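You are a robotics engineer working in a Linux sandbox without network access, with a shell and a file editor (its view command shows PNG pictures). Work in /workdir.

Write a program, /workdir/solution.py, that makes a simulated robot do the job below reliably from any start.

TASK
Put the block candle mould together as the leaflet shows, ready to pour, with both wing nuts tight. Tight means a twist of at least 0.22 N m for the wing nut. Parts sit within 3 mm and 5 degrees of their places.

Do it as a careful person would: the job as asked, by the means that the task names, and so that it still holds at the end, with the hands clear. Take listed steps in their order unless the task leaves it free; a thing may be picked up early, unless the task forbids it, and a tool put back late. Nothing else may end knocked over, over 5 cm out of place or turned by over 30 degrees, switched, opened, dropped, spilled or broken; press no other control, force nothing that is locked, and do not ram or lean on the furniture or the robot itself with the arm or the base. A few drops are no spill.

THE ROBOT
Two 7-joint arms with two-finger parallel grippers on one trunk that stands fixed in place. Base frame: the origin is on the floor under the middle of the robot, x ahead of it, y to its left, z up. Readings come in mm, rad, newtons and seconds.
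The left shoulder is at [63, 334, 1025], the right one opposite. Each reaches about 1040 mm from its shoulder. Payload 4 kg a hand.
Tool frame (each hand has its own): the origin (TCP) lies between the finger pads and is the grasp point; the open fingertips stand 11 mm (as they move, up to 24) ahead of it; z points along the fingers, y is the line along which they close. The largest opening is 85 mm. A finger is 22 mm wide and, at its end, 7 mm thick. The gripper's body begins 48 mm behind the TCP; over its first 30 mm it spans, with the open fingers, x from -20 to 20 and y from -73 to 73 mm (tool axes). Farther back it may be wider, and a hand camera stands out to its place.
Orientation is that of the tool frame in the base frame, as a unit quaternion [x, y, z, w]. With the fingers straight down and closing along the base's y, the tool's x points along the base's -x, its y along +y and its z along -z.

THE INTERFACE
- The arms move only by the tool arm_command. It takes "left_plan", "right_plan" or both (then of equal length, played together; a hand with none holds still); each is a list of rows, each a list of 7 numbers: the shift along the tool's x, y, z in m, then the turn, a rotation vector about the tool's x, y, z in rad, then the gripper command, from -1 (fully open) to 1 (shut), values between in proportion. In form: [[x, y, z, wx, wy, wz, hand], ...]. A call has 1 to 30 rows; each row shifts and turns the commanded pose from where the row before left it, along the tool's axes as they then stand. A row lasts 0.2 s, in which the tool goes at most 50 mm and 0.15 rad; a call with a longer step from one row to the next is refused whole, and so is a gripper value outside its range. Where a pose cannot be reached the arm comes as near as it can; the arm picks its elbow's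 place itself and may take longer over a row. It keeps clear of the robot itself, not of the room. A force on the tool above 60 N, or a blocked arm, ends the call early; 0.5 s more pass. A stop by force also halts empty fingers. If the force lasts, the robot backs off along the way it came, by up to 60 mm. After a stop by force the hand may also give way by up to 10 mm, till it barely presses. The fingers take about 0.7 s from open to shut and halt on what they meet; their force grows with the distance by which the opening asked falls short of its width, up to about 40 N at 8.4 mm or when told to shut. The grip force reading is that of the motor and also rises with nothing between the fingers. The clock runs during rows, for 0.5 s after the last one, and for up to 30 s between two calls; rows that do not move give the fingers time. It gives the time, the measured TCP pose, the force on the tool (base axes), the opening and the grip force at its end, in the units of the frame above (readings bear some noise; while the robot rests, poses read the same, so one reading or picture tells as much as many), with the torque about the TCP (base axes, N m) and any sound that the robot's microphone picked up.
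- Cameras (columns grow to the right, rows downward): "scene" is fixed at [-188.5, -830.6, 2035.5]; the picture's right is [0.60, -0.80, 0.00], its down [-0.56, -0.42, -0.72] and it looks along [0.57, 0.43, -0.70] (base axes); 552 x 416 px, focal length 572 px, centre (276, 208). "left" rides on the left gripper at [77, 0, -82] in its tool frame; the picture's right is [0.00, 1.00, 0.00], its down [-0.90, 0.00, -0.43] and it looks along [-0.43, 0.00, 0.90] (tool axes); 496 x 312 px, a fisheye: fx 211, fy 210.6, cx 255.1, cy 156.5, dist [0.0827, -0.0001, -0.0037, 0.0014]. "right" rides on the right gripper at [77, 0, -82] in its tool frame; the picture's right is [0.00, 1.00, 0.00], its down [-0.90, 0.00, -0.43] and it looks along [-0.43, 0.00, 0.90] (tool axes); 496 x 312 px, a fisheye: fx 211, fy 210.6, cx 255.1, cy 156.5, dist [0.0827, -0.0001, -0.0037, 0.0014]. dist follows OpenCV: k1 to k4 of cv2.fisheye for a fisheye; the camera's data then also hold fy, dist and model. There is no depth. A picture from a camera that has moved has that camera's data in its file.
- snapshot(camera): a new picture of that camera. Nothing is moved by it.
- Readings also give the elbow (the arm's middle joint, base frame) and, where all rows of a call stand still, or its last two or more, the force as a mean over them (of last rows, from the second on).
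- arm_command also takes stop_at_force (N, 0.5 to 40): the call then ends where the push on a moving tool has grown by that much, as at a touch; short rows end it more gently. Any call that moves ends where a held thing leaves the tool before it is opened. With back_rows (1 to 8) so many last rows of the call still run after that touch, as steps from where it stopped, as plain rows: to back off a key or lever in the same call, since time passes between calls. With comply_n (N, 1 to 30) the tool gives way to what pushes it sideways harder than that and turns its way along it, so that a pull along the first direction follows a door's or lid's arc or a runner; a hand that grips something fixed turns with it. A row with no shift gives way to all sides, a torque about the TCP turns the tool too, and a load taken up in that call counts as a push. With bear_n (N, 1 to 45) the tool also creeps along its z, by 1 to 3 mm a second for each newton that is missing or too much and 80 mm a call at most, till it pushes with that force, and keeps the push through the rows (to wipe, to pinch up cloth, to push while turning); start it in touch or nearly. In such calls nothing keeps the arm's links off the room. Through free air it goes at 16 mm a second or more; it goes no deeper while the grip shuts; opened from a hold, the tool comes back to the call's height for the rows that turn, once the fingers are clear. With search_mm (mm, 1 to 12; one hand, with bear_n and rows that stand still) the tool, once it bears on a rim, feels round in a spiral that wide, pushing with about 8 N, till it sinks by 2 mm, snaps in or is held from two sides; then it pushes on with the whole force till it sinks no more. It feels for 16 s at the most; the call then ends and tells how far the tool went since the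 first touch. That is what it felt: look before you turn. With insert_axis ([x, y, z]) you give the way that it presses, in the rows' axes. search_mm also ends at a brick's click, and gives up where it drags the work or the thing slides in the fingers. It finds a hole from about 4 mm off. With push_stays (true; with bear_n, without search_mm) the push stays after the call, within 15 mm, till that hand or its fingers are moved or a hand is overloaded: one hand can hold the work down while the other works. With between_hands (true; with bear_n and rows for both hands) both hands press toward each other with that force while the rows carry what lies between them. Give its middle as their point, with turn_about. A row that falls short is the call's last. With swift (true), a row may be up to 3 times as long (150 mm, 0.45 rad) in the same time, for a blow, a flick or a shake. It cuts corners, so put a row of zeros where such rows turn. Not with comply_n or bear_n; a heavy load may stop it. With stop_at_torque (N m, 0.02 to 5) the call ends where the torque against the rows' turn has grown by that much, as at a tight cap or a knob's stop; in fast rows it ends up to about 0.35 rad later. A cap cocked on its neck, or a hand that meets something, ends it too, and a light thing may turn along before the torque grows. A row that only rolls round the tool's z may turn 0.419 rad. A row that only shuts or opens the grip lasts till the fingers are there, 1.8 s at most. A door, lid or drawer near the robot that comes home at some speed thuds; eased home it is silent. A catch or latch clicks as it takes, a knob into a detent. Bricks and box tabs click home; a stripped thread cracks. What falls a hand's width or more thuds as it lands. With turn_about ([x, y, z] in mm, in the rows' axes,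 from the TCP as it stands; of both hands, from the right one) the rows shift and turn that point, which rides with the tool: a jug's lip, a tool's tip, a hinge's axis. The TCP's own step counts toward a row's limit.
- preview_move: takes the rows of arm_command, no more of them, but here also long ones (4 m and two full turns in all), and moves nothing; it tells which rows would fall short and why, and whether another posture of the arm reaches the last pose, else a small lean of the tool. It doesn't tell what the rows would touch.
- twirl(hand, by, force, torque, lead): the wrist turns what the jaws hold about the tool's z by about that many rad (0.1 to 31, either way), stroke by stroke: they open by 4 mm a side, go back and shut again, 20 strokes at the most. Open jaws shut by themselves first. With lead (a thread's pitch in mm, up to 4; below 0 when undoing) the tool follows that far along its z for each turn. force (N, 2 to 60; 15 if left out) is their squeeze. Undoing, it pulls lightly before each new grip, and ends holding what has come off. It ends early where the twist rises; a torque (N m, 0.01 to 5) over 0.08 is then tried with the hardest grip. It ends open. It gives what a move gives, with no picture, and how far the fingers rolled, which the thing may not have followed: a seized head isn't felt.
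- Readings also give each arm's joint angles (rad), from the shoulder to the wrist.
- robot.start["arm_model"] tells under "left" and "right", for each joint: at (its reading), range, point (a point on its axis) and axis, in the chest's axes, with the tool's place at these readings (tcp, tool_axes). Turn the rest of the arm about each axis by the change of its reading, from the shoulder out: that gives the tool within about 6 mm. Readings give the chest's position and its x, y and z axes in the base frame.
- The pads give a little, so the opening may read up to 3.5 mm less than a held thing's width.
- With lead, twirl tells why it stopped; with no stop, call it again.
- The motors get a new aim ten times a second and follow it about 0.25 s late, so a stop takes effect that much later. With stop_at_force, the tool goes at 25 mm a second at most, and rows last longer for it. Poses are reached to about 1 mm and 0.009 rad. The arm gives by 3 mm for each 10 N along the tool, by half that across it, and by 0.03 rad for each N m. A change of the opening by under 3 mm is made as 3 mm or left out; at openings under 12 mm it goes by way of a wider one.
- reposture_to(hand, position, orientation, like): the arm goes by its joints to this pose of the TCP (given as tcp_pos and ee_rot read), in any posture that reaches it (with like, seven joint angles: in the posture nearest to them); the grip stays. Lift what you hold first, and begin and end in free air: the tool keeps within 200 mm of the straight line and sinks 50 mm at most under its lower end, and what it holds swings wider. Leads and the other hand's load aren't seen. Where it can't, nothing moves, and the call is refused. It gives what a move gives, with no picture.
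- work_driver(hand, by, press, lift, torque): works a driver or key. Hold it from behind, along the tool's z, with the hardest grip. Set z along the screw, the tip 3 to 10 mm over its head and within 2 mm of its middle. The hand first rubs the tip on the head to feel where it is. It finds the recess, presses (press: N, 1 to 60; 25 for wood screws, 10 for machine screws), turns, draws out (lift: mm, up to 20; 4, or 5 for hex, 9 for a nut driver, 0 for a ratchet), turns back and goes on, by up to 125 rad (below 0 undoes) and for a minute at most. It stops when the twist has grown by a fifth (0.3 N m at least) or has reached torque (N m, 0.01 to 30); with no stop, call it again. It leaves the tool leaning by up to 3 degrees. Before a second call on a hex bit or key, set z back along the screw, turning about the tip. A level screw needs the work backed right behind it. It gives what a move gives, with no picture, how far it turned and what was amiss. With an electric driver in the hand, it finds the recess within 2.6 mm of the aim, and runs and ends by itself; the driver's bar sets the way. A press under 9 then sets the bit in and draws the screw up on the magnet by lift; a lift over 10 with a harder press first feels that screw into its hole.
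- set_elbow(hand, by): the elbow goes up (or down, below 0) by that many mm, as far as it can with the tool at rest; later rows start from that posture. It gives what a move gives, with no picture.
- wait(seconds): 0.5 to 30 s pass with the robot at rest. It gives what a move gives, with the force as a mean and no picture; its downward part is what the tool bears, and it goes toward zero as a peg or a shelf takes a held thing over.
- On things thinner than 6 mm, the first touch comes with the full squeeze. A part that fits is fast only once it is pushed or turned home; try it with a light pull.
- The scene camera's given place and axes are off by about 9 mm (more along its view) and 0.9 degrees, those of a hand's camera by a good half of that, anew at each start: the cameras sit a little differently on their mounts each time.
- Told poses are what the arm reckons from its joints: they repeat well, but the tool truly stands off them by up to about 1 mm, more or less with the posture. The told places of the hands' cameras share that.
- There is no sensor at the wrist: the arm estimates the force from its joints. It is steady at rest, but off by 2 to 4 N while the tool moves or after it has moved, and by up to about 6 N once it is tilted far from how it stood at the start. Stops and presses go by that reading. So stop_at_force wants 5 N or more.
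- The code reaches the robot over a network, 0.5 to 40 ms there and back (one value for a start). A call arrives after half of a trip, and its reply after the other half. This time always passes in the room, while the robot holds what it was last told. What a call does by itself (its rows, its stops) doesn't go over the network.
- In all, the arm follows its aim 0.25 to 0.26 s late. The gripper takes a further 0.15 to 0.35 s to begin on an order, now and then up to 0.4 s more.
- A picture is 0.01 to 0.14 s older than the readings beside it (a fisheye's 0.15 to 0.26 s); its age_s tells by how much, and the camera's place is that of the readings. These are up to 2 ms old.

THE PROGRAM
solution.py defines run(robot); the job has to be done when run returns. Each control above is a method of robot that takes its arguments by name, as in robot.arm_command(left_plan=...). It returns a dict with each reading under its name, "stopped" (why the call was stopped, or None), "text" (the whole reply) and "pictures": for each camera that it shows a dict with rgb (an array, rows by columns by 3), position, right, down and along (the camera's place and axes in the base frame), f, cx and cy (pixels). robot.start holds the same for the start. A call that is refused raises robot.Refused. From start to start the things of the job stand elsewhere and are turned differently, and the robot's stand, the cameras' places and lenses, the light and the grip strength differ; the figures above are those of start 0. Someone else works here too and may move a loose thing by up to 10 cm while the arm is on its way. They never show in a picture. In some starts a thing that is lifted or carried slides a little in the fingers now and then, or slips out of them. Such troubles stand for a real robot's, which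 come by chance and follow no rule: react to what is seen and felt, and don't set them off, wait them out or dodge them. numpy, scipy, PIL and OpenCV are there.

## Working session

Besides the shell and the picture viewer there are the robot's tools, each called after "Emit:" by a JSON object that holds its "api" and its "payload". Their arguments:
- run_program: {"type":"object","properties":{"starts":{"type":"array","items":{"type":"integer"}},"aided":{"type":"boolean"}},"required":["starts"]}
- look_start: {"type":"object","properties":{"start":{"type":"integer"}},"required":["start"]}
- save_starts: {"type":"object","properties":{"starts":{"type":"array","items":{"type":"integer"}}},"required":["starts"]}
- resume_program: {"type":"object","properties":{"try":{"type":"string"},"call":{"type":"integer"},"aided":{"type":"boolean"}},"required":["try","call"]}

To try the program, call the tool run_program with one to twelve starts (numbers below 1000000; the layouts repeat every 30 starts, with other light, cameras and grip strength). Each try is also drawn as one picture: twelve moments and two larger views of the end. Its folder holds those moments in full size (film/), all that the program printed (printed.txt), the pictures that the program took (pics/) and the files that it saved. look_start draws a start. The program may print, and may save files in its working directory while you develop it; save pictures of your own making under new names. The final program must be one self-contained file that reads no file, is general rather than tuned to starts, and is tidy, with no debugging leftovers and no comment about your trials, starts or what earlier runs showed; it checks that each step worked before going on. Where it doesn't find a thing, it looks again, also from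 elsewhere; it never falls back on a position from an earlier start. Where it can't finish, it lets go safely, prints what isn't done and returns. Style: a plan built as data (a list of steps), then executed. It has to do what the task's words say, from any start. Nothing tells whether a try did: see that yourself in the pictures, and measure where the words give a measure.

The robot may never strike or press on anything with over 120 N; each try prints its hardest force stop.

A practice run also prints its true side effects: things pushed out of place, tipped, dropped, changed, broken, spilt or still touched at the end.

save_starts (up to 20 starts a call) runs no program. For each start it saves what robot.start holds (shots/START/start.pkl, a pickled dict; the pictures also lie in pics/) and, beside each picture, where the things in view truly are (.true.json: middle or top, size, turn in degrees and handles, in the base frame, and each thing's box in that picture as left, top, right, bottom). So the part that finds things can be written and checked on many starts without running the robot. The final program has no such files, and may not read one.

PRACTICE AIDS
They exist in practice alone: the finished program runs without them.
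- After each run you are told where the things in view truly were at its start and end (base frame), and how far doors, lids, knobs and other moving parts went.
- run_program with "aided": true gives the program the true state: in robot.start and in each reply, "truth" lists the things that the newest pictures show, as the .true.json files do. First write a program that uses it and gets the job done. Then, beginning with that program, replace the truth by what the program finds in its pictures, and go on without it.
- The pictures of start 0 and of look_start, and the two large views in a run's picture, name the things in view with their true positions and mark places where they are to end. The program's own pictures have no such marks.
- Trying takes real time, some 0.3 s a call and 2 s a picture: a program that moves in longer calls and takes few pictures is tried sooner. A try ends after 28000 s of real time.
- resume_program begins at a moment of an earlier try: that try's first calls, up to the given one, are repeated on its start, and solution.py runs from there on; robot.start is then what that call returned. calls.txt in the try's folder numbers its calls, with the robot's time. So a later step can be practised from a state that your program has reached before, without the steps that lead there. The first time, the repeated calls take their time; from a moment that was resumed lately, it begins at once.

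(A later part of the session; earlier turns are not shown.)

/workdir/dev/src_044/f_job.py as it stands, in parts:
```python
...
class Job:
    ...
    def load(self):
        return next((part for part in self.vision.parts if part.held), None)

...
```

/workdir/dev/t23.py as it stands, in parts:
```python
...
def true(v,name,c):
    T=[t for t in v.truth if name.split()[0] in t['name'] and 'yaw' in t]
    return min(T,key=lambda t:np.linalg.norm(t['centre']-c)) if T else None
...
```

```bash
cd /workdir; ./lg2.sh 045_start73 7 | head -120; cat lg2.sh; cat dev/footer.py
```

```text
 === step 7 call 391 t609.5
 >draw_near
 >take base w12 at(-58.0, 0) lean40 c13.3
 v65 >locate base
 at [706 -231.73 900 -103.02 0 ] TRUE [706 -231 900 -103] tilt 0
 v66 = True [706.13 -232.12 900 -103.01 0 ] w 12.0 TRUE [706 -231 900 -103] tilt 0
 >locate base
 v67 v68 v69 at [693.57 -231.54 900 -94.84 0 ] TRUE [693 -231 900 -95] tilt 0
 >take base w12 at(-58.0, 0) lean45 c4.9
 v70 >locate base
 at [693.43 -232.52 900 -94.84 0 ] TRUE [693 -231 900 -95] tilt 0
 v71 = True [693.29 -232.78 900 -94.78 0 ] w 12.0 TRUE [693 -231 900 -95] tilt 0
 >locate base
 v72 v73 v74 at [681.41 -232.66 900 -86.93 0 ] TRUE [681 -232 900 -87] tilt 0
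 >take base w12 at(-58.0, 0) lean45 c4.8
 v75 >locate base
 at [681.47 -232.96 900 -86.89 0 ] TRUE [681 -232 900 -87] tilt 0
 v76 = True [681.35 -233.3 900 -87.17 0 ] w 12.0 TRUE [681 -232 900 -87] tilt 0
 >locate base
 v77 v78 v79 at [680.71 -231.69 900 -86.05 0 ] TRUE [680 -232 900 -86] tilt 0
 >take base w12 at(-58.0, 0) lean45 c4.8
 v80 >locate base
 at [680.3 -232.5 900 -86.04 0 ] TRUE [680 -232 900 -86] tilt 0
 v81 = True [679.97 -232.91 900 -86.3 0 ] w 12.0 TRUE [680 -232 900 -86] tilt 0
 >locate base
 v82 v83 v84 at [680.79 -231.87 900 -85.83 0 ] TRUE [680 -232 900 -86] tilt 0
 >take base w12 at(-58.0, 0) lean45 c4.8
 v85 >locate base
 at [679.84 -232.2 900 -86.1 0 ] TRUE [680 -232 900 -86] tilt 0
 v86 = True [680.36 -232.55 900 -86.14 0 ] w 12.0 TRUE [680 -232 900 -86] tilt 0
 >locate base
 v87 v88 v89 at [680.46 -231.59 900 -85.85 0 ] TRUE [680 -232 900 -86] tilt 0
 >take base w12 at(-58.0, 0) lean45 c4.8
 v90 >locate base
 at [679.87 -232.37 900 -85.87 0 ] TRUE [680 -232 900 -86] tilt 0
 v91 = True [680.25 -232.59 900 -86.09 0 ] w 12.0 TRUE [680 -232 900 -86] tilt 0
 >locate base
 v92 v93 v94 at [680.02 -231.9 900 -85.84 0 ] TRUE [680 -232 900 -86] tilt 0
 >take base w12 at(-58.0, 0) lean45 c4.8
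 v95 >locate base
 at [679.93 -232.12 900 -85.87 0 ] TRUE [680 -232 900 -86] tilt 0
 v96 = True [680.18 -232.84 900 -86.05 0 ] w 12.0 TRUE [680 -232 900 -86] tilt 0
 >locate base
 v97 v98 v99 at [680.77 -231.56 900 -85.73 0 ] TRUE [680 -232 900 -86] tilt 0
 >take base w12 at(-58.0, 0) lean45 c4.8
 v100 >locate base
 at [679.77 -232.54 900 -85.89 0 ] TRUE [680 -232 900 -86] tilt 0
 v101 = True [680.24 -232.88 900 -85.96 0 ] w 12.0 TRUE [680 -232 900 -86] tilt 0
 >locate base
 v102 v103 v104 at [680.11 -231.64 900 -85.74 0 ] TRUE [680 -232 900 -86] tilt 0
 >take base w12 at(-58.0, 0) lean45 c4.8
 v105 >locate base
 at [679.61 -232.44 900 -85.94 0 ] TRUE [680 -232 900 -86] tilt 0
 v106 = True [679.75 -232.63 900 -86.08 0 ] w 12.0 TRUE [680 -232 900 -86] tilt 0
 >locate base
 v107 v108 v109 at [679.97 -231.68 900 -85.83 0 ] TRUE [680 -232 900 -86] tilt 0
 >take base w12 at(-58.0, 0) lean45 c4.8
 v110 >locate base
 at [679.89 -232.26 900 -85.79 0 ] TRUE [680 -232 900 -86] tilt 0
 v111 = True [680.04 -232.8 900 -86.16 0 ] w 12.0 TRUE [680 -232 900 -86] tilt 0
 >locate base
 v112 v113 v114 at [680.28 -231.82 900 -85.84 0 ] TRUE [680 -232 900 -86] tilt 0
 !! Trouble the base stands too far away
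 FAILED 7 the base stands too far away
 === step 8 call 634 t963.1
 >put bridge
 >take bridge w24 at(0, 0) lean0 c3.6
 v115 >locate bridge
 at [568.97 -480.8 916 -84.21 0 ] TRUE [569 -481 916 -84] tilt 0
 v116 = True [568.51 -481.4 916 -84.4 0 ] w 23.9 TRUE [569 -481 916 -84] tilt 0
 >aim bridge w24 at(0, 0) lean0 c3.6
 v117 load True [676.11 -232.62 1054.63 -85.47 0.25] m0.63 inhand [-0.39 0.18 27.58] TRUE [676 -232 1053 -85] tilt 0
 v118 load True [679.95 -230.85 1043.04 -85.47 0.52] m0.54 inhand [-0.37 0.25 27.66] TRUE [680 -230 1041 -85] tilt 0
 >lower bridge w24 at(0, 0) lean0 c3.6
 play F6} [679.2 -231.3 1045.6] yaw-86 w 23.9  12 the forc
 >wiggle
 play {'bear_n': 8, 'search_mm': 2, 'insert_axis': [0.004183143370546796, 0.0015741723858600167, 0.9999900115965368]} [679.5 -232.9 1038.4] yaw-86 w 23.9  3 it sank a
 z 1038.4
 >seated bridge w24 at(0, 0) lean0 c3.6
 >gap bridge w24 at(0, 0) lean0 c3.6
#!/bin/bash
# lg2.sh RUN STEP [skip] [lines]: compact log with view numbers folded
sed -n "/=== step ${2:-2} /,\$p" /workdir/runs/$1/log.txt | sed "s/  */ /g; s/ j \[.*//; s/\[ /[/g; s/\. / /g; s/\.\]/]/g; s/stopped in row//; s/(right hand): //; s/{'stop_at_force': /F/; s/{'stop_at_torque': /Q/; s/ \[\]\$//; s/ \[call [0-9]* t[0-9.]*\]//; s/the force//; s/ f \[[^]]*\] T [-0-9.]*//" | grep -v '>sight\|>update\|>insert\|^ base True\|^ play Q.*w 1[34].[0-9]$\|^ = \(True\|False\)$' | awk '/^ view/{v=v" v"$2; next}{print (v?v:"") $0; v=""}' | cut -c1-190 | tail -n +${3:-1} | head -${4:-80}


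# ------------------------------------------------------------------ development only
import pickle, time, traceback, os
np.set_printoptions(suppress=True, precision=2, linewidth=250)
_L = open('log.txt', 'a'); _N = [0]; _J = [None]; _depth = [0]; _calls = [0]; _last = [{}]
def log(*a): print('  ' * _depth[0], *a, file=_L, flush=True)
def six(p): return np.r_[p[:3, 3], heading(p), tilt(p)]
def _wrap(cls, name, post=None):
    f = getattr(cls, name)
    def g(self, *a, **k):
        log(f'>{name}', *[x if isinstance(x, str) else x.name if isinstance(x, Part) else
            f'{x.part.name} w{x.grip.width} at{x.grip.at} lean{180 - tilt(x.tool):.0f} c{x.cost:.1f}' if isinstance(x, Hold) else '' for x in a], f'[call {_calls[0]} t{_last[0].get("clock")}]')
        _depth[0] += 1
        try:
            r = f(self, *a, **k)
            if post: post(self, r, *a)
            elif isinstance(r, (bool, np.bool_)): log('=', r)
            return r
        except Exception as e:
            log('!!', type(e).__name__, e); raise
        finally: _depth[0] -= 1
    setattr(cls, name, g)
def true_near(name, pose):
    key = {'wide band': 'wide', 'narrow band': 'narrow'}.get(name, name)
    c = [t for t in _last[0].get('truth_', []) if key in t['name'] and 'yaw' in t]
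    if not c: return ''
    t = min(c, key=lambda t: np.hypot(*(np.array(t['centre'][:2]) - (pose @ frame(14.25 * (name == 'half')))[:2, 3])))
    p = frame(*t['centre'][:2], t['foot_top_z'][0], t['yaw']) @ frame(-14.25 * (name == 'half'))
    return f'TRUE {six(p)[:4]} tilt {t["tilt"]}'
def _load(self, r, view, *a):
    p = self.load(); w = view.tool @ p.pose
    log('load', r, six(w), 'm%.2f' % self.vision.match(p, [view], p.pose), 'inhand', difference(np.eye(4), np.linalg.inv(p.pose))[:3], true_near(p.name, w))
_wrap(Job, 'sight_load', _load)
_wrap(Job, 'sight_base', lambda s, r, v: log('base', r, six(s.base.pose), 'm%.2f' % s.vision.match(s.base, [v], s.base.pose), true_near('base', s.base.pose)))
_wrap(Job, 'gap', lambda s, r, h, seat: log('gap %.1f' % r, difference(s.base.pose @ h.place, h.part.pose), six(h.part.pose), 'm%.2f' % _stat[0], true_near(h.part.name, h.part.pose)))
_stat = [0]; _mt = Vision.match
def _ma(self, *a):
    _stat[0] = _mt(self, *a); return _stat[0]
Vision.match = _ma
_wrap(Job, 'locate', lambda s, r, p, *a: log('at', six(p.pose), true_near(p.name, p.pose)))
_wrap(Job, 'survey', lambda s, r: log('mount', difference(CAMERA, s.vision.mount)))
_wrap(Job, 'take', lambda s, r, h: log('=', r, six(h.part.pose), 'w', s.arm.width, true_near(h.part.name, h.part.pose)))
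for _n in 'update set_down shove make_room aim lower insert put seated press press_seal press_half tighten draw_near withdraw'.split(): _wrap(Job, _n)
_lg = Job.let_go
def _letgo(self):
    if self.load(): log('>let_go', self.load().name, self.arm.loaded)
    return _lg(self)
Job.let_go = _letgo
_sf = Search.best
def _sfind(self, area):
    pose, m = _sf(self, area); p = self.part
    log('search', p.name, 'm%.2f' % m, np.round([(area[0] + area[1]) / 2, (area[2] + area[3]) / 2]), *([np.round(apply(pose, [p.shape.middle])[0], 1), 'tilt %.0f' % tilt(pose)] if m else []),
        [(t['centre'], t['tilt']) for t in _last[0].get('truth_', []) if p.name.split()[0] in t['name'] and 'yaw' in t])
    return pose, m
Search.best = _sfind
_td = Job.touch_down
def _touch(self, pose):
    a = self.load().pose
    try: _td(self, pose)
    finally:
        if self.load(): log('sunk %.1f' % (self.arm.tool @ (a - self.load().pose))[2, 3])
Job.touch_down = _touch
_at = [0]; _looks = [0]; _INJECT = []; _due = [None]; _lift = Job.lift; _rng = [None]
def _lifted(self, hold):
    _lift(self, hold); _due[0] = None
    if _rng[0] is None: _rng[0] = np.random.default_rng(int(abs(self.base.pose[0, 3]) * 1000))
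    if str(_at[0]) in _INJECT:
        _INJECT.remove(str(_at[0])); _due[0] = int(_rng[0].integers(6, 16))
    _looks[0] = 0
    if f'{_at[0]}m' in _INJECT:
        _INJECT.remove(f'{_at[0]}m'); _looks[0] = int(_rng[0].integers(1, 3)) * (_rng[0].random() < 0.6)
Job.lift = _lifted
_wrap(Arm, 'reposture'); _wrap(Arm, 'wiggle', lambda s, r: log('z', s.tool[2, 3]))
_read, _play, _look, _match, _init = Arm.read, Arm.play, Arm.look, Vision.match, Job.__init__
def _rd(self, reply):
    _read(self, reply); t = _last[0].get('truth_', []); _last[0] = dict(reply, truth_=t)
Arm.read = _rd
def _pl(self, steps, **k):
    if _due[0] is not None and self.loaded:
        if len(steps) < _due[0] and not k: _due[0] -= len(steps)
        else:
            n, o, w, _due[0] = _due[0], self.opening, self.width, None
            if not k: _play(self, steps[:n])
            log('INJECT', _J[0].load().name, 'moved', np.round((self.tool @ _J[0].load().pose - _J[0].origin)[:3, 3]))
            self.loaded = 0
            for self.opening in (min(w + 12, 85), o):
                try: _play(self, [np.zeros(6)])
                except Slipped: pass
            raise Slipped('injected')
    try: return _play(self, steps, **k)
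    finally:
        d = _last[0]; sound = [l for l in d['text'].split('\n') if 'sound' in l or 'hear' in l]
        if k and (d['stopped'] or len(steps) < 0 or 'stop_at_torque' in k) or d['stopped'] or sound:
            log('play', k, np.round(self.tool[:3, 3], 1), 'yaw%.0f' % tool_yaw(self.tool), 'f', d['right_force'], 'T', self.torque, 'w', self.width, (d['stopped'] or '')[:40], sound, *(['SLIP', _J[0].load().name, 'moved', np.round((self.tool @ _J[0].load().pose - _J[0].origin)[:3, 3])] if _J[0] and _J[0].load() and 'left the' in (d['stopped'] or '') else []))
Arm.play = _pl
class _Robot:
    def __init__(s, r): s._r = r; s.start = r.start; s.Refused = r.Refused
    def __getattr__(s, n):
        def f(**k):
            _calls[0] += 1; d = getattr(s._r, n)(**k)
            if n == 'snapshot': _last[0]['truth_'] = d.get('truth') or []; s.pic = d
            return d
        return f
def _lk(self):
    if _looks[0] and self.loaded:
        _looks[0] -= 1
        if not _looks[0]: _due[0] = 0
    v = _look(self); j = _J[0]; d = self.robot.pic; _N[0] += 1
    pickle.dump(dict(pic=d['pictures']['right'], p=v.tool[:3, 3], R=v.tool[:3, :3], w=self.width, truth=d.get('truth'),
                     mount=j.vision.mount, parts=[(p.name, p.pose, p.held, dict(edges=p.shape.edges, solids=p.shape.solids, tints=[t and t.__name__ for t in p.shape.tints])) for p in j.vision.parts]),
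                open(f'v{_N[0]:03d}.pkl', 'wb'))
    log(f'view {_N[0]} call {_calls[0]}', np.round(v.tool[:3, 3], 1), 'j', np.round(_last[0]['right_joint angles'], 1))
    return v
Arm.look = _lk
def _state(j):
    b = j.base.shape
    return dict(mount=j.vision.mount, parts=[(p.name, p.pose) for p in j.vision.parts], filled=j.filled, opening=j.arm.opening,
                shape=dict(edges=b.edges, solids=b.solids, inside=b.inside, outside=b.outside, contrast=b.contrast), paint=b.paint.__name__, tints=[t and t.__name__ for t in b.tints])
def _restore(j, d):
    K = kit(); parts = []
    for name, pose in d['parts']:
        p = [k for k in K if k.name == name][0]; K.remove(p); p.pose = None if pose is None else np.array(pose); parts.append(p)
    j.vision.parts = parts; j.base = parts[0]; j.vision.mount = np.array(d['mount'])
    j.filled = [np.array(v) for v in d['filled']]; j.arm.opening = d['opening']
    if 'shape' in d: j.base.shape = replace(j.base.shape, paint=globals()[d['paint']], tints=tuple(t and globals()[t] for t in d.get('tints', [None])), **{k: np.array(v) if k != 'contrast' else v for k, v in d['shape'].items()})
_RESUME = None; _EXP = None; _STOP = 99; _ONLY = None
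def _in(self, robot):
    _init(self, robot); _J[0] = self
    if _RESUME: _restore(self, _RESUME); _calls[0] = _RESUME['call']
Job.__init__ = _in
def _step(i, f):
    def g(job, *a):
        if _RESUME and i < _RESUME['step'] or i >= _STOP or _ONLY and i > 1 and i not in _ONLY: return
        pickle.dump(dict(_state(job), step=i, call=_calls[0]), open(f'state{i}.pkl', 'wb'))
        _at[0] = i; log(f'=== step {i} call {_calls[0]} t{_last[0].get("clock")}')
        if _EXP:
            _EXP(job); raise SystemExit
        try: f(job, *a)
        except Trouble as e:
            if not _ONLY or i < 2: raise
            print('FAILED', i, e); log('FAILED', i, e); job.let_go()
    return g
PLAN0 = PLAN
PLAN = [(s[0], _step(i, getattr(Job, s[1].__name__)), *[replace(a, finish=getattr(Job, a.finish.__name__)) if isinstance(a, Seat) and a.finish else a for a in s[2:]]) for i, s in enumerate(PLAN)]
def tru(job, *names):
    job.arm.look()
    for t in _last[0].get('truth_', []):
        if any(n in t['name'] for n in names) and 'yaw' in t: log('TRUE', t['name'], t['centre'], t['yaw'], 'tilt', t['tilt'], t['foot_top_z'])
    log('tool', np.round(job.arm.tool[:3, 3], 1), 'f', _last[0]['right_force'], 'w', job.arm.width)
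_run = run
def run(robot):
    try: _run(_Robot(robot))
    except SystemExit: pass
    except Exception: log(traceback.format_exc()); print(traceback.format_exc()[-600:])
```

```bash
cd /workdir && cat src/e_grips.py; tail -80 runs/046_start302/calls.txt | cut -c1-200
```

```text
# ------------------------------------------------------------------------- grips

@dataclass(frozen=True)
class Grip:
    """Two faces of a part on which the fingers can close."""
    width: float             # between the faces, when they are gripped
    low: float               # how low the fingertips go ...
    top: float               # ... and where the faces end, over the part's foot
    leans: tuple             # how far the hand may lean, the best first
    yaws: tuple = (0,)       # where it may lean to; the fingers close across that
    at: tuple = (0, 0)       # the middle between the faces
    spare: float = 14        # how much wider the fingers open to take the part ...
    slack: float = 5         # ... and to let it go
    squeeze: float = 11      # how much narrower they are told to shut

    def pads(self, lean, depth):
        """The tool's pose about a point that is to lie between the pads, their lowest corner this far under it."""
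        slope, side = np.tan(np.radians(abs(lean))) + 1e-9, -1 if lean < 0 else 1
        back = (min(22 * np.cos(np.radians(lean)), depth / slope) - depth * slope) / 2
        return frame(-side * back, 0, -depth) @ pointing(0, lean) @ frame(side * 11, 0, -fingertip(self.width))

    def tool(self, yaw, lean):
        """The tool's pose in the frame of the part as it stands upright."""
        return frame(*self.at, self.top, yaw) @ self.pads(lean, self.top - self.low)

    def tool_from_above(self, pose, yaw, lean, depth):
        """The tool's pose in the frame of the part as it lies at some pose."""
        faces = frame(*self.at, (self.low + self.top) / 2, yaw)
        x, _, z = (pose @ faces)[2, :3]
        return faces @ twist([0, 0, 0, 0, np.degrees(np.arctan2(x, z)), 0]) @ self.pads(lean, depth)


@dataclass(frozen=True)
class Seat:
    """Where a part belongs on the mould."""
    places: tuple            # poses on the base; it may take any that is free
    lead: float              # how high over its place it first meets anything
    period: float = 180      # the turn after which it sits just as well
    aside: tuple = (0, 0)    # it waits this far to the side till it is aimed
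    ledge: float = 0         # there it touches down at this height, to tell how far it has sunk in the fingers
    short: float = 0         # it is let go this far over its place ...
    snug: float = 4          # ... or up to this much higher, if it sticks ...
    finish: Optional[Callable] = None      # ... and this takes it the rest of the way
    drops: float = 0         # it drops this last bit by itself, so the fingers need no room there
    feel: float = 1.0        # spacing of the spots at which to feel for the way in
    swings: bool = False     # the part swings in the fingers, so they go back to the middle once its tip is in
    wiggles: int = 0         # at how many steps on its way it may have to be worked down
    skews: tuple = ()        # shifts and turns by which it may be left off its place, other than straight up
    landmark: bool = False   # its colour marks the mould from then on


@dataclass
class Hold:
    """A way to take a part and put it somewhere."""
    part: Part
    grip: Grip
    turn: float              # under which of its symmetries the part is taken
    tool: np.ndarray         # in the frame of the part so turned
    place: Optional[np.ndarray] = None     # in the frame of the mould's base
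    cost: float = 0


def turns(period):
    return np.arange(0, 360, max(period, 30))


def cramp(vision, hold, pose, spare, lift):
    """How short of room the hand is on its way down to a hold on the part at some pose, and up again."""
    part, tool = hold.part, pose @ hold.tool
    if not (reachable(tool) and reachable(raised(tool, lift))):
        return np.inf
    hand = hand_points(hold.grip.width + spare)
    elsewhere = None if np.allclose(pose, part.pose @ frame(yaw=hold.turn)) else part
    if apply(tool, hand)[:, 2].min() < TABLE + 0.4 or vision.room(apply(tool, hand), but=elsewhere) < 0.4:
        return np.inf
    load = apply(np.linalg.inv(hold.tool), skin(part.shape.solids, 8)) if lift else hand[:1]
    room = np.inf
    for step in ascent(raised(tool, 4), np.vstack([hand, load])):
        room = min(room, vision.room(apply(step, hand), but=elsewhere))
        if np.hypot(*(step - tool)[:2, 3]) > 0.5:
            room = min(room, vision.room(apply(step, load), but=part) - 3)
        if room < 2:
            return np.inf
    return 1.5 * max(0, 7 - room)


def awkwardness(tool):
    return abs(wrapped(tool_yaw(tool) - bearing(tool))) / 45 + 10 * abs(tool[2, 1])


def holds(part):
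    """All the ways to take a part where it stands or lies."""
    for (rank, grip), turn in product(enumerate(part.grips), turns(part.shape.period)):
        pose = part.pose @ frame(yaw=turn)
        for yaw in grip.yaws:
            tools = [(order, grip.tool(yaw, lean)) for order, lean in enumerate(grip.leans)]
            if part.leans() and abs((pose @ frame(yaw=yaw))[2, 1]) < 0.4:
                tools += [(abs(lean) / 10 + order, grip.tool_from_above(pose, yaw, lean, depth))
                          for lean, (order, depth) in product(range(-40, 61, 10), enumerate((6, 4, 2.5, 1)))]
            for cost, tool in tools:
                if reachable(pose @ tool):
                    cost += 4 * rank + 3 * (yaw % 30 > 0) + awkwardness(pose @ tool)
                    yield Hold(part, grip, turn, tool, cost=cost)


def best_hold(vision, parts, base, places, lift=5, short=0):
    """The easiest way, with room at both ends, to take one of the parts to one of the places; None if there is none."""
    best = None
    for hold in sorted((hold for part in parts for hold in holds(part)), key=lambda option: option.cost):
        if best and hold.cost >= best.cost:
            break
        ends = [place for place in places if reachable(raised(base @ place @ hold.tool, short))]
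        if ends:
            hold.cost += cramp(vision, hold, hold.part.pose @ frame(yaw=hold.turn), hold.grip.spare, hold.part.lift)
        for place in ends:
            cost, least = hold.cost + awkwardness(base @ place @ hold.tool), best.cost if best else np.inf
            if cost < least:
                cost += cramp(vision, hold, raised(base @ place, short), hold.grip.slack, lift)
            if cost < least:
                best = replace(hold, place=place, cost=cost)
    return best


def ring_grips(x, y, height, **options):
    leans = (40, 35, 45, 30, 50, 25, 20, 10, 0)
    return Grip(x, 1.5, height, leans, (90,), (0, -7), **options), Grip(y, 1.5, height, leans, **options)


def kit():
    """The parts, in the order in which they are looked for."""
    leans = (25, 30, 35, 40, 20, 45, 10, 0)
    pinches = [Grip(2.8, 72, 90, (10, 5, 15, 0), (90, 270), (21.6, 0), spare=12, slack=10)]
    pinches += [Grip(2.8, 79, 90, leans, (yaw, yaw + 180), at, spare=12, slack=10)
                for yaw, at in ((90, (21.6, 0)), (0, (10, 16.6)), (0, (10, -16.6)))]
    rods = [Grip(12, low, low + 14, (45, 50, 40, 55), tuple(range(0, 360, 15)), (x, 0), spare=10, slack=10)
            for low in (36, 58) for x in (-ROD, ROD)]
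    outsides = [Grip(36, 68, 84, (), (0, 180), (12, 0)), Grip(23, 68, 84, (), (90, 270), (11.5, 0))]
    hub = Grip(14, 1.5, 10, (35, 30, 40, 25, 45, 20, 10, 0), (0, -12, 12), slack=8)
    wings = Grip(36, 14, 18, (), (90,))
    head, shaft = Grip(11, 100, 112.5, (5, 10, 15, 20, 25, 30, 35)), Grip(3, 58, 62, ())
    cup, spout = Grip(44.5, 54, 67, (20, 25, 30, 10, 35)), [Grip(8, low, low + 8, ()) for low in (22, 0)]
    flat = (FIRM, SUNK, TURNED)
    return [
        Part("base", base_shape(), rods, lift=0),
        Part("leaflet", leaflet_shape()),
        Part("rack", rack_shape()),
        Part("seal", seal_shape(), ring_grips(54.5, 45, 11.6, spare=21, slack=13, squeeze=0), flat[:2], soft=True),
        Part("wide band", band_shape(30.8, 25.8, blue), ring_grips(61.6, 51.6, 14), flat, reversible=True),
        Part("narrow band", band_shape(27.8, 22.8, yellow), ring_grips(55.6, 45.6, 14), flat, reversible=True),
        *(Part("half", half_shape(), pinches + outsides, (FIRM, SUNK)) for _ in range(2)),
        Part("bridge", bridge_shape(), [Grip(24, 3, 10, (0, 10, 20), (0, 180), slack=8)], flat,
             level=16, lift=20, reversible=True),
        Part("funnel", funnel_shape(), [cup, *spout], (FIRM,), level=30, lift=20, stands=False),
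        Part("pin", pin_shape(), [head, shaft], (FIRM, ROLLED), level=12, lift=38, stands=False),
        *(Part("nut", nut_shape(), [hub, wings], flat, level=8, lift=20) for _ in range(2)),
    ]
456 690.6 s snapshot
457 692.8 s arm_command
458 693.9 s wait
459 693.9 s snapshot
460 698.5 s arm_command
461 699.5 s wait
462 699.5 s snapshot
463 701.3 s arm_command
464 702.9 s arm_command
465 706.8 s arm_command
466 707.8 s wait
467 707.8 s snapshot
468 708.7 s arm_command
469 709.6 s arm_command
470 710.5 s arm_command
471 712.3 s arm_command
472 713.6 s arm_command
473 714.6 s arm_command
474 716.1 s arm_command
475 718.7 s arm_command
476 720.2 s arm_command
477 723.8 s arm_command
478 724.8 s wait
479 724.9 s snapshot
480 726.9 s arm_command
481 727.9 s wait
482 728.0 s snapshot
483 730.1 s arm_command
484 731.1 s wait
485 731.2 s snapshot
486 735.4 s arm_command
487 736.5 s wait
488 736.5 s snapshot
489 738.4 s arm_command
490 740.0 s arm_command
491 743.9 s arm_command
492 744.9 s wait
493 744.9 s snapshot
494 745.8 s arm_command
495 747.3 s arm_command
496 748.4 s arm_command
497 749.4 s arm_command
498 750.9 s arm_command
499 753.5 s arm_command
500 755.2 s arm_command
501 758.8 s arm_command
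502 759.8 s wait
503 759.9 s snapshot
504 761.8 s arm_command
505 762.8 s wait
506 762.9 s snapshot
507 764.8 s arm_command
508 765.9 s wait
509 765.9 s snapshot
510 770.2 s arm_command
511 771.2 s wait
512 771.3 s snapshot
513 773.2 s arm_command
514 774.7 s arm_command
515 778.6 s arm_command
516 779.6 s wait
517 779.7 s snapshot
518 780.5 s arm_command
519 782.2 s arm_command
520 783.4 s arm_command
521 784.3 s arm_command
522 785.9 s arm_command
523 788.4 s arm_command
524 790.1 s arm_command
525 793.7 s arm_command
526 794.8 s wait
527 794.8 s snapshot
528 796.8 s arm_command
529 797.8 s wait
530 797.8 s snapshot
531 799.8 s arm_command
532 800.8 s wait
533 800.9 s snapshot
534 803.5 s arm_command
535 805.6 s arm_command
```

```bash
cd /workdir && ls shots | tr '\n' ' '; python3 - <<'E'
import json,glob,numpy as np,os
for s in sorted(int(d) for d in os.listdir('shots') if d.isdigit()):
    if s>=30: continue
    for f in glob.glob(f'shots/{s}/pics/*scene*.true.json'):
        d=json.load(open(f)); d=d if isinstance(d,list) else d.get('things',d)
        for t in d:
            if 'mould base' in t['name']:
                c=np.array(t['centre'][:2]); y=np.radians(t['yaw']); u=np.array([np.cos(y),np.sin(y)])
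                print(s,c,t['yaw'],[round(np.hypot(*(c+k*58*u-(63,-334)))-634,1) for k in (-1,1)])
E
```

```text
0 1 10 11 12 13 14 15 16 17 18 19 2 20 21 22 23 24 25 26 27 28 29 3 4 5 6 7 8 9 0 [ 622. -209.] -99.0 [np.float64(-37.4), np.float64(-79.9)]
1 [ 612. -222.] -79.0 [np.float64(-70.2), np.float64(-71.2)]
2 [ 696. -237.] -80.0 [np.float64(7.7), np.float64(10.3)]
3 [ 646. -240.] -89.0 [np.float64(-32.5), np.float64(-48.9)]
4 [ 617. -214.] -74.0 [np.float64(-68.0), np.float64(-60.4)]
5 [ 660. -236.] -83.0 [np.float64(-23.9), np.float64(-28.6)]
6 [ 625. -223.] -89.0 [np.float64(-48.1), np.float64(-68.5)]
7 [ 654. -232.] -81.0 [np.float64(-30.7), np.float64(-32.3)]
8 [ 637. -226.] -87.0 [np.float64(-39.4), np.float64(-54.8)]
9 [ 644. -229.] -89.0 [np.float64(-31.5), np.float64(-50.1)]
10 [ 627. -198.] -89.0 [np.float64(-38.5), np.float64(-63.6)]
11 [ 657. -229.] -84.0 [np.float64(-24.0), np.float64(-32.1)]
12 [ 626. -197.] -91.0 [np.float64(-37.2), np.float64(-66.5)]
13 [ 706. -231.] -103.0 [np.float64(41.2), np.float64(-2.3)]
14 [ 623. -217.] -76.0 [np.float64(-61.2), np.float64(-56.8)]
15 [ 623. -233.] -93.0 [np.float64(-49.0), np.float64(-75.4)]
16 [ 616. -218.] -102.0 [np.float64(-43.1), np.float64(-89.8)]
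17 [ 612. -222.] -99.0 [np.float64(-50.8), np.float64(-91.3)]
18 [ 653. -236.] -71.0 [np.float64(-42.8), np.float64(-23.6)]
19 [ 635. -208.] -94.0 [np.float64(-29.3), np.float64(-62.0)]
20 [ 622. -227.] -77.0 [np.float64(-64.1), np.float64(-59.7)]
21 [ 653. -240.] -89.0 [np.float64(-25.7), np.float64(-41.9)]
22 [ 627. -212.] -104.0 [np.float64(-29.1), np.float64(-80.1)]
23 [ 624. -205.] -80.0 [np.float64(-52.5), np.float64(-58.4)]
24 [ 620. -212.] -92.0 [np.float64(-46.7), np.float64(-75.3)]
25 [ 629. -224.] -92.0 [np.float64(-41.7), np.float64(-67.6)]
26 [ 631. -211.] -97.0 [np.float64(-31.2), np.float64(-69.3)]
27 [ 622. -219.] -92.0 [np.float64(-46.9), np.float64(-74.1)]
28 [ 619. -211.] -76.0 [np.float64(-63.1), np.float64(-60.1)]
29 [ 634. -221.] -107.0 [np.float64(-22.4), np.float64(-77.0)]
```

```bash
cd /workdir && cat src/d_arm.py; sed -n 296,314p src/f_job.py
```

```text
# --------------------------------------------------------------------------- arm

OPEN = 85.0
SHOULDER = np.array([60.0, -330.0, 1025.0])
UPPER_ARM, FOREARM = 420.7, 314.4
WRIST = 309.5        # from the wrist to the TCP
BEND = 113.0         # how far the wrist may bend, a little short of its stop
REACH = 724.0        # from the shoulder to the wrist, a little short of a straight arm
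NEAR = 340.0         # least level distance between the two, lest the arm has to swing round
SWING = 125.0        # how far the camera's side may be turned from facing away from the shoulder
CRUISE = 155.0       # height over the table at which the hand and its load pass over the parts
ELBOW_UP = [0, 0.5, 0, 1, 0, 1.6, 0]
HAND = skin([box(-57, -33, -23, 23, -123, -82), box(36, 75, -15, 15, -127, -101), box(61, 104, -25, 25, -119, -80),
             box(-38, 38, -38, 38, -131, -100), box(-48, 73, -48, 48, -220, -128), box(-48, 48, -48, 48, -340, -220)],
            spacing=9)


@lru_cache(maxsize=None)
def hand_points(opening):
    fingers = finger_boxes(opening)
    return np.vstack([skin(fingers[:4], 4), skin(fingers[4:], 8), HAND])


def bearing(pose):
    """Direction from the shoulder to a pose."""
    return np.degrees(np.arctan2(*(pose[:3, 3] - SHOULDER)[1::-1]))


def tool_yaw(tool):
    return np.degrees(np.arctan2(tool[0, 1], -tool[1, 1]))


def wrist_bend(tool):
    """The angle between the forearm and the fingers when the elbow is up."""
    x, y, z = (tool @ (0, 0, -WRIST, 1))[:3] - SHOULDER
    level, span = np.hypot(x, y), np.linalg.norm((x, y, z))
    fold = np.arccos(min((span ** 2 + FOREARM ** 2 - UPPER_ARM ** 2) / (2 * span * FOREARM), 1))
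    slope = np.arctan2(z, level) - fold
    return np.degrees(np.arccos(tool[:3, 2] @ (x / level * np.cos(slope), y / level * np.cos(slope), np.sin(slope))))


def within_reach(tool):
    """The pose, shifted level towards or away from the shoulder as far as the arm and its wrist demand."""
    x, y, z = (tool @ (0, 0, -WRIST, 1))[:3] - SHOULDER
    level, pose = np.hypot(x, y), tool.copy()
    for span in np.arange(np.clip(level, NEAR, np.sqrt(max(REACH ** 2 - z ** 2, NEAR ** 2))), NEAR - 1, -4):
        pose[:2, 3] = tool[:2, 3] + np.array([x, y]) * (span / level - 1)
        if wrist_bend(pose) < BEND:
            break
    return pose


def reachable(tool):
    """The hand is within reach, comes from above with its fingers level, and is neither turned nor bent too far."""
    return (tool[2, 2] < -0.48 and abs(tool[2, 1]) < 0.45 and abs(wrapped(tool_yaw(tool) - bearing(tool))) <= SWING
            and wrist_bend(tool) < BEND and offset(within_reach(tool), tool) < 0.1)


def ascent(tool, points, cruise=CRUISE):
    """Poses that take the tool up until some points of its own are all at the cruising height."""
    rise = max(TABLE + cruise - apply(tool, points)[:, 2].min(), 0)
    return [tool] + [within_reach(raised(tool, height)) for height in np.linspace(0, rise, int(rise / 12) + 2)[1:]]


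def crossing(start, end):
    """Poses from one to another that never turn the camera's side to the robot."""
    turn = tool_yaw(end) - tool_yaw(start)
    rest = difference(frame(yaw=turn) @ start, end)[3:]
    poses = []
    for share in np.linspace(0, 1, int(max(offset(start, end) / 40, abs(turn) / 8)) + 2)[1:]:
        pose = frame(yaw=share * turn) @ start @ twist([0, 0, 0, *share * rest])
        pose[:3, 3] = start[:3, 3] + share * (end - start)[:3, 3]
        poses.append(within_reach(pose))
    return poses


class Arm:
    """One arm: its latest readings, and its moves."""

    def __init__(self, robot, side):
        self.robot, self.side, self.opening = robot, side, OPEN
        self.loaded = 0                        # the width of what is lifted, if anything is
        self.read(robot.start)

    def read(self, reply):
        self.tool = frame(*reply[f"{self.side}_tcp_pos"])
        self.tool[:3, :3] = Rotation.from_quat(reply[f"{self.side}_ee_rot"]).as_matrix()
        self.width, self.torque = reply[f"{self.side}_grip_width"], reply[f"{self.side}_ft_torque"][2]

    def play(self, steps, **limits):
        """Run steps of the tool; tell whether one of the given limits ended them."""
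        hand = 1 - 2 * self.opening / OPEN
        rows = [np.r_[np.divide(step[:3], 1000), np.radians(step[3:]), hand].tolist() for step in steps]
        for first in range(0, len(rows), 30):
            reply = self.robot.arm_command(**{f"{self.side}_plan": rows[first:first + 30]}, **limits)
            self.read(reply)
            if "left the tool" in (reply["stopped"] or "") or self.width < min(self.loaded - 1.5, self.opening + 1):
                self.loaded = 0
                raise Slipped("the part slipped out of the fingers")
            if reply["stopped"]:
                if not limits:
                    raise Blocked(reply["stopped"])
                return True
        return False

    def move(self, *poses, stride=35, turn=8, **limits):
        """Go through some poses, by at most stride mm and turn degrees a row."""
        steps, loaded = [], self.loaded
        for start, end in zip((self.tool, *poses), poses):
            whole = difference(start, end)
            count = int(max(np.linalg.norm(whole[:3]) / stride, np.linalg.norm(whole[3:]) / turn)) + 1
            marks = start @ twist(np.linspace(0, 1, count + 1)[:, None] * whole)
            steps += [difference(a, b) for a, b in zip(marks, marks[1:])]
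        try:
            return self.play(steps, **limits)
        except Slipped:
            if loaded:
                raise
        # The fingers have only left something that they pressed on.
        nearest = np.argmin([offset(self.tool, pose) for pose in poses])
        return self.move(*poses[nearest:], stride=stride, turn=turn, **limits)

    def settle(self, goal, tolerance=0.3):
        """Go to a pose nearby, and take out what the arm falls short of it."""
        self.move(goal, stride=10)
        for _ in range(5):
            error = difference(self.tool, goal)
            if np.hypot(*(goal - self.tool)[:2, 3]) < tolerance and np.linalg.norm(error[3:]) < tolerance:
                break
            if offset(self.tool, goal) > 5:
                raise Blocked("the arm can't reach the part's place")
            self.play([0.7 * error, np.zeros(6)])

    def wiggle(self):
        """Bear down lightly and feel round in a small spiral, till what is held sinks."""
        self.play([np.zeros(6)] * 3, bear_n=8, search_mm=2, insert_axis=(-self.tool[2, :3]).tolist())

    def grip(self, opening):
        opening = float(np.clip(opening, 0, OPEN))
        if opening != self.opening:
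            self.opening = opening
            self.play([np.zeros(6)])

    def rest(self):
        self.read(self.robot.wait(seconds=0.5))

    def reposture(self, goal):
        """Go by the joints to a pose in free air, with the elbow high."""
        try:
            self.read(self.robot.reposture_to(hand=self.side, position=goal[:3, 3].tolist(), like=ELBOW_UP,
                                              orientation=Rotation.from_matrix(goal[:3, :3]).as_quat().tolist()))
        except self.robot.Refused as refusal:
            raise Blocked("the arm can't get where it has to go") from refusal

    def unfold(self, x, y):
        self.move(raised(self.tool, max(TABLE + 300 - self.tool[2, 3], 0)))
        self.reposture(frame(x, y, TABLE + 300) @ pointing(0, 0))

    def look(self):
        self.rest()
        return View(self.robot.snapshot(camera=self.side)["pictures"][self.side], self.tool, self.width)
                if all(reachable(pose) and vision.room(apply(pose, hand), but=part) > 2 for pose in poses) and all(
                        vision.room(apply(pose, hand), but=part if bears else None) > 1 for pose in ascent(tool, hand)):
                    with part.supposed(shifts[-1] @ part.pose):
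                        if onward([part]) or self.righting(part, onward) or self.turning(part, onward):
                            return tool, shifts[-1], bears
                    break
        return None

    def shove(self, tool, shift, bears):
        """Slide a part along with the shut fingertips, from behind or by bearing lightly on it."""
        arm = self.arm
        arm.grip(0)
        self.travel(tool)
        if self.descend(raised(tool, 25)):
            arm.move(raised(tool, -10 * bears), stride=2, stop_at_force=6)
            arm.move(shift @ arm.tool, stride=4, **{"bear_n" if bears else "stop_at_force": 8})
        self.rise()

    def make_room(self, parts, onward):
```

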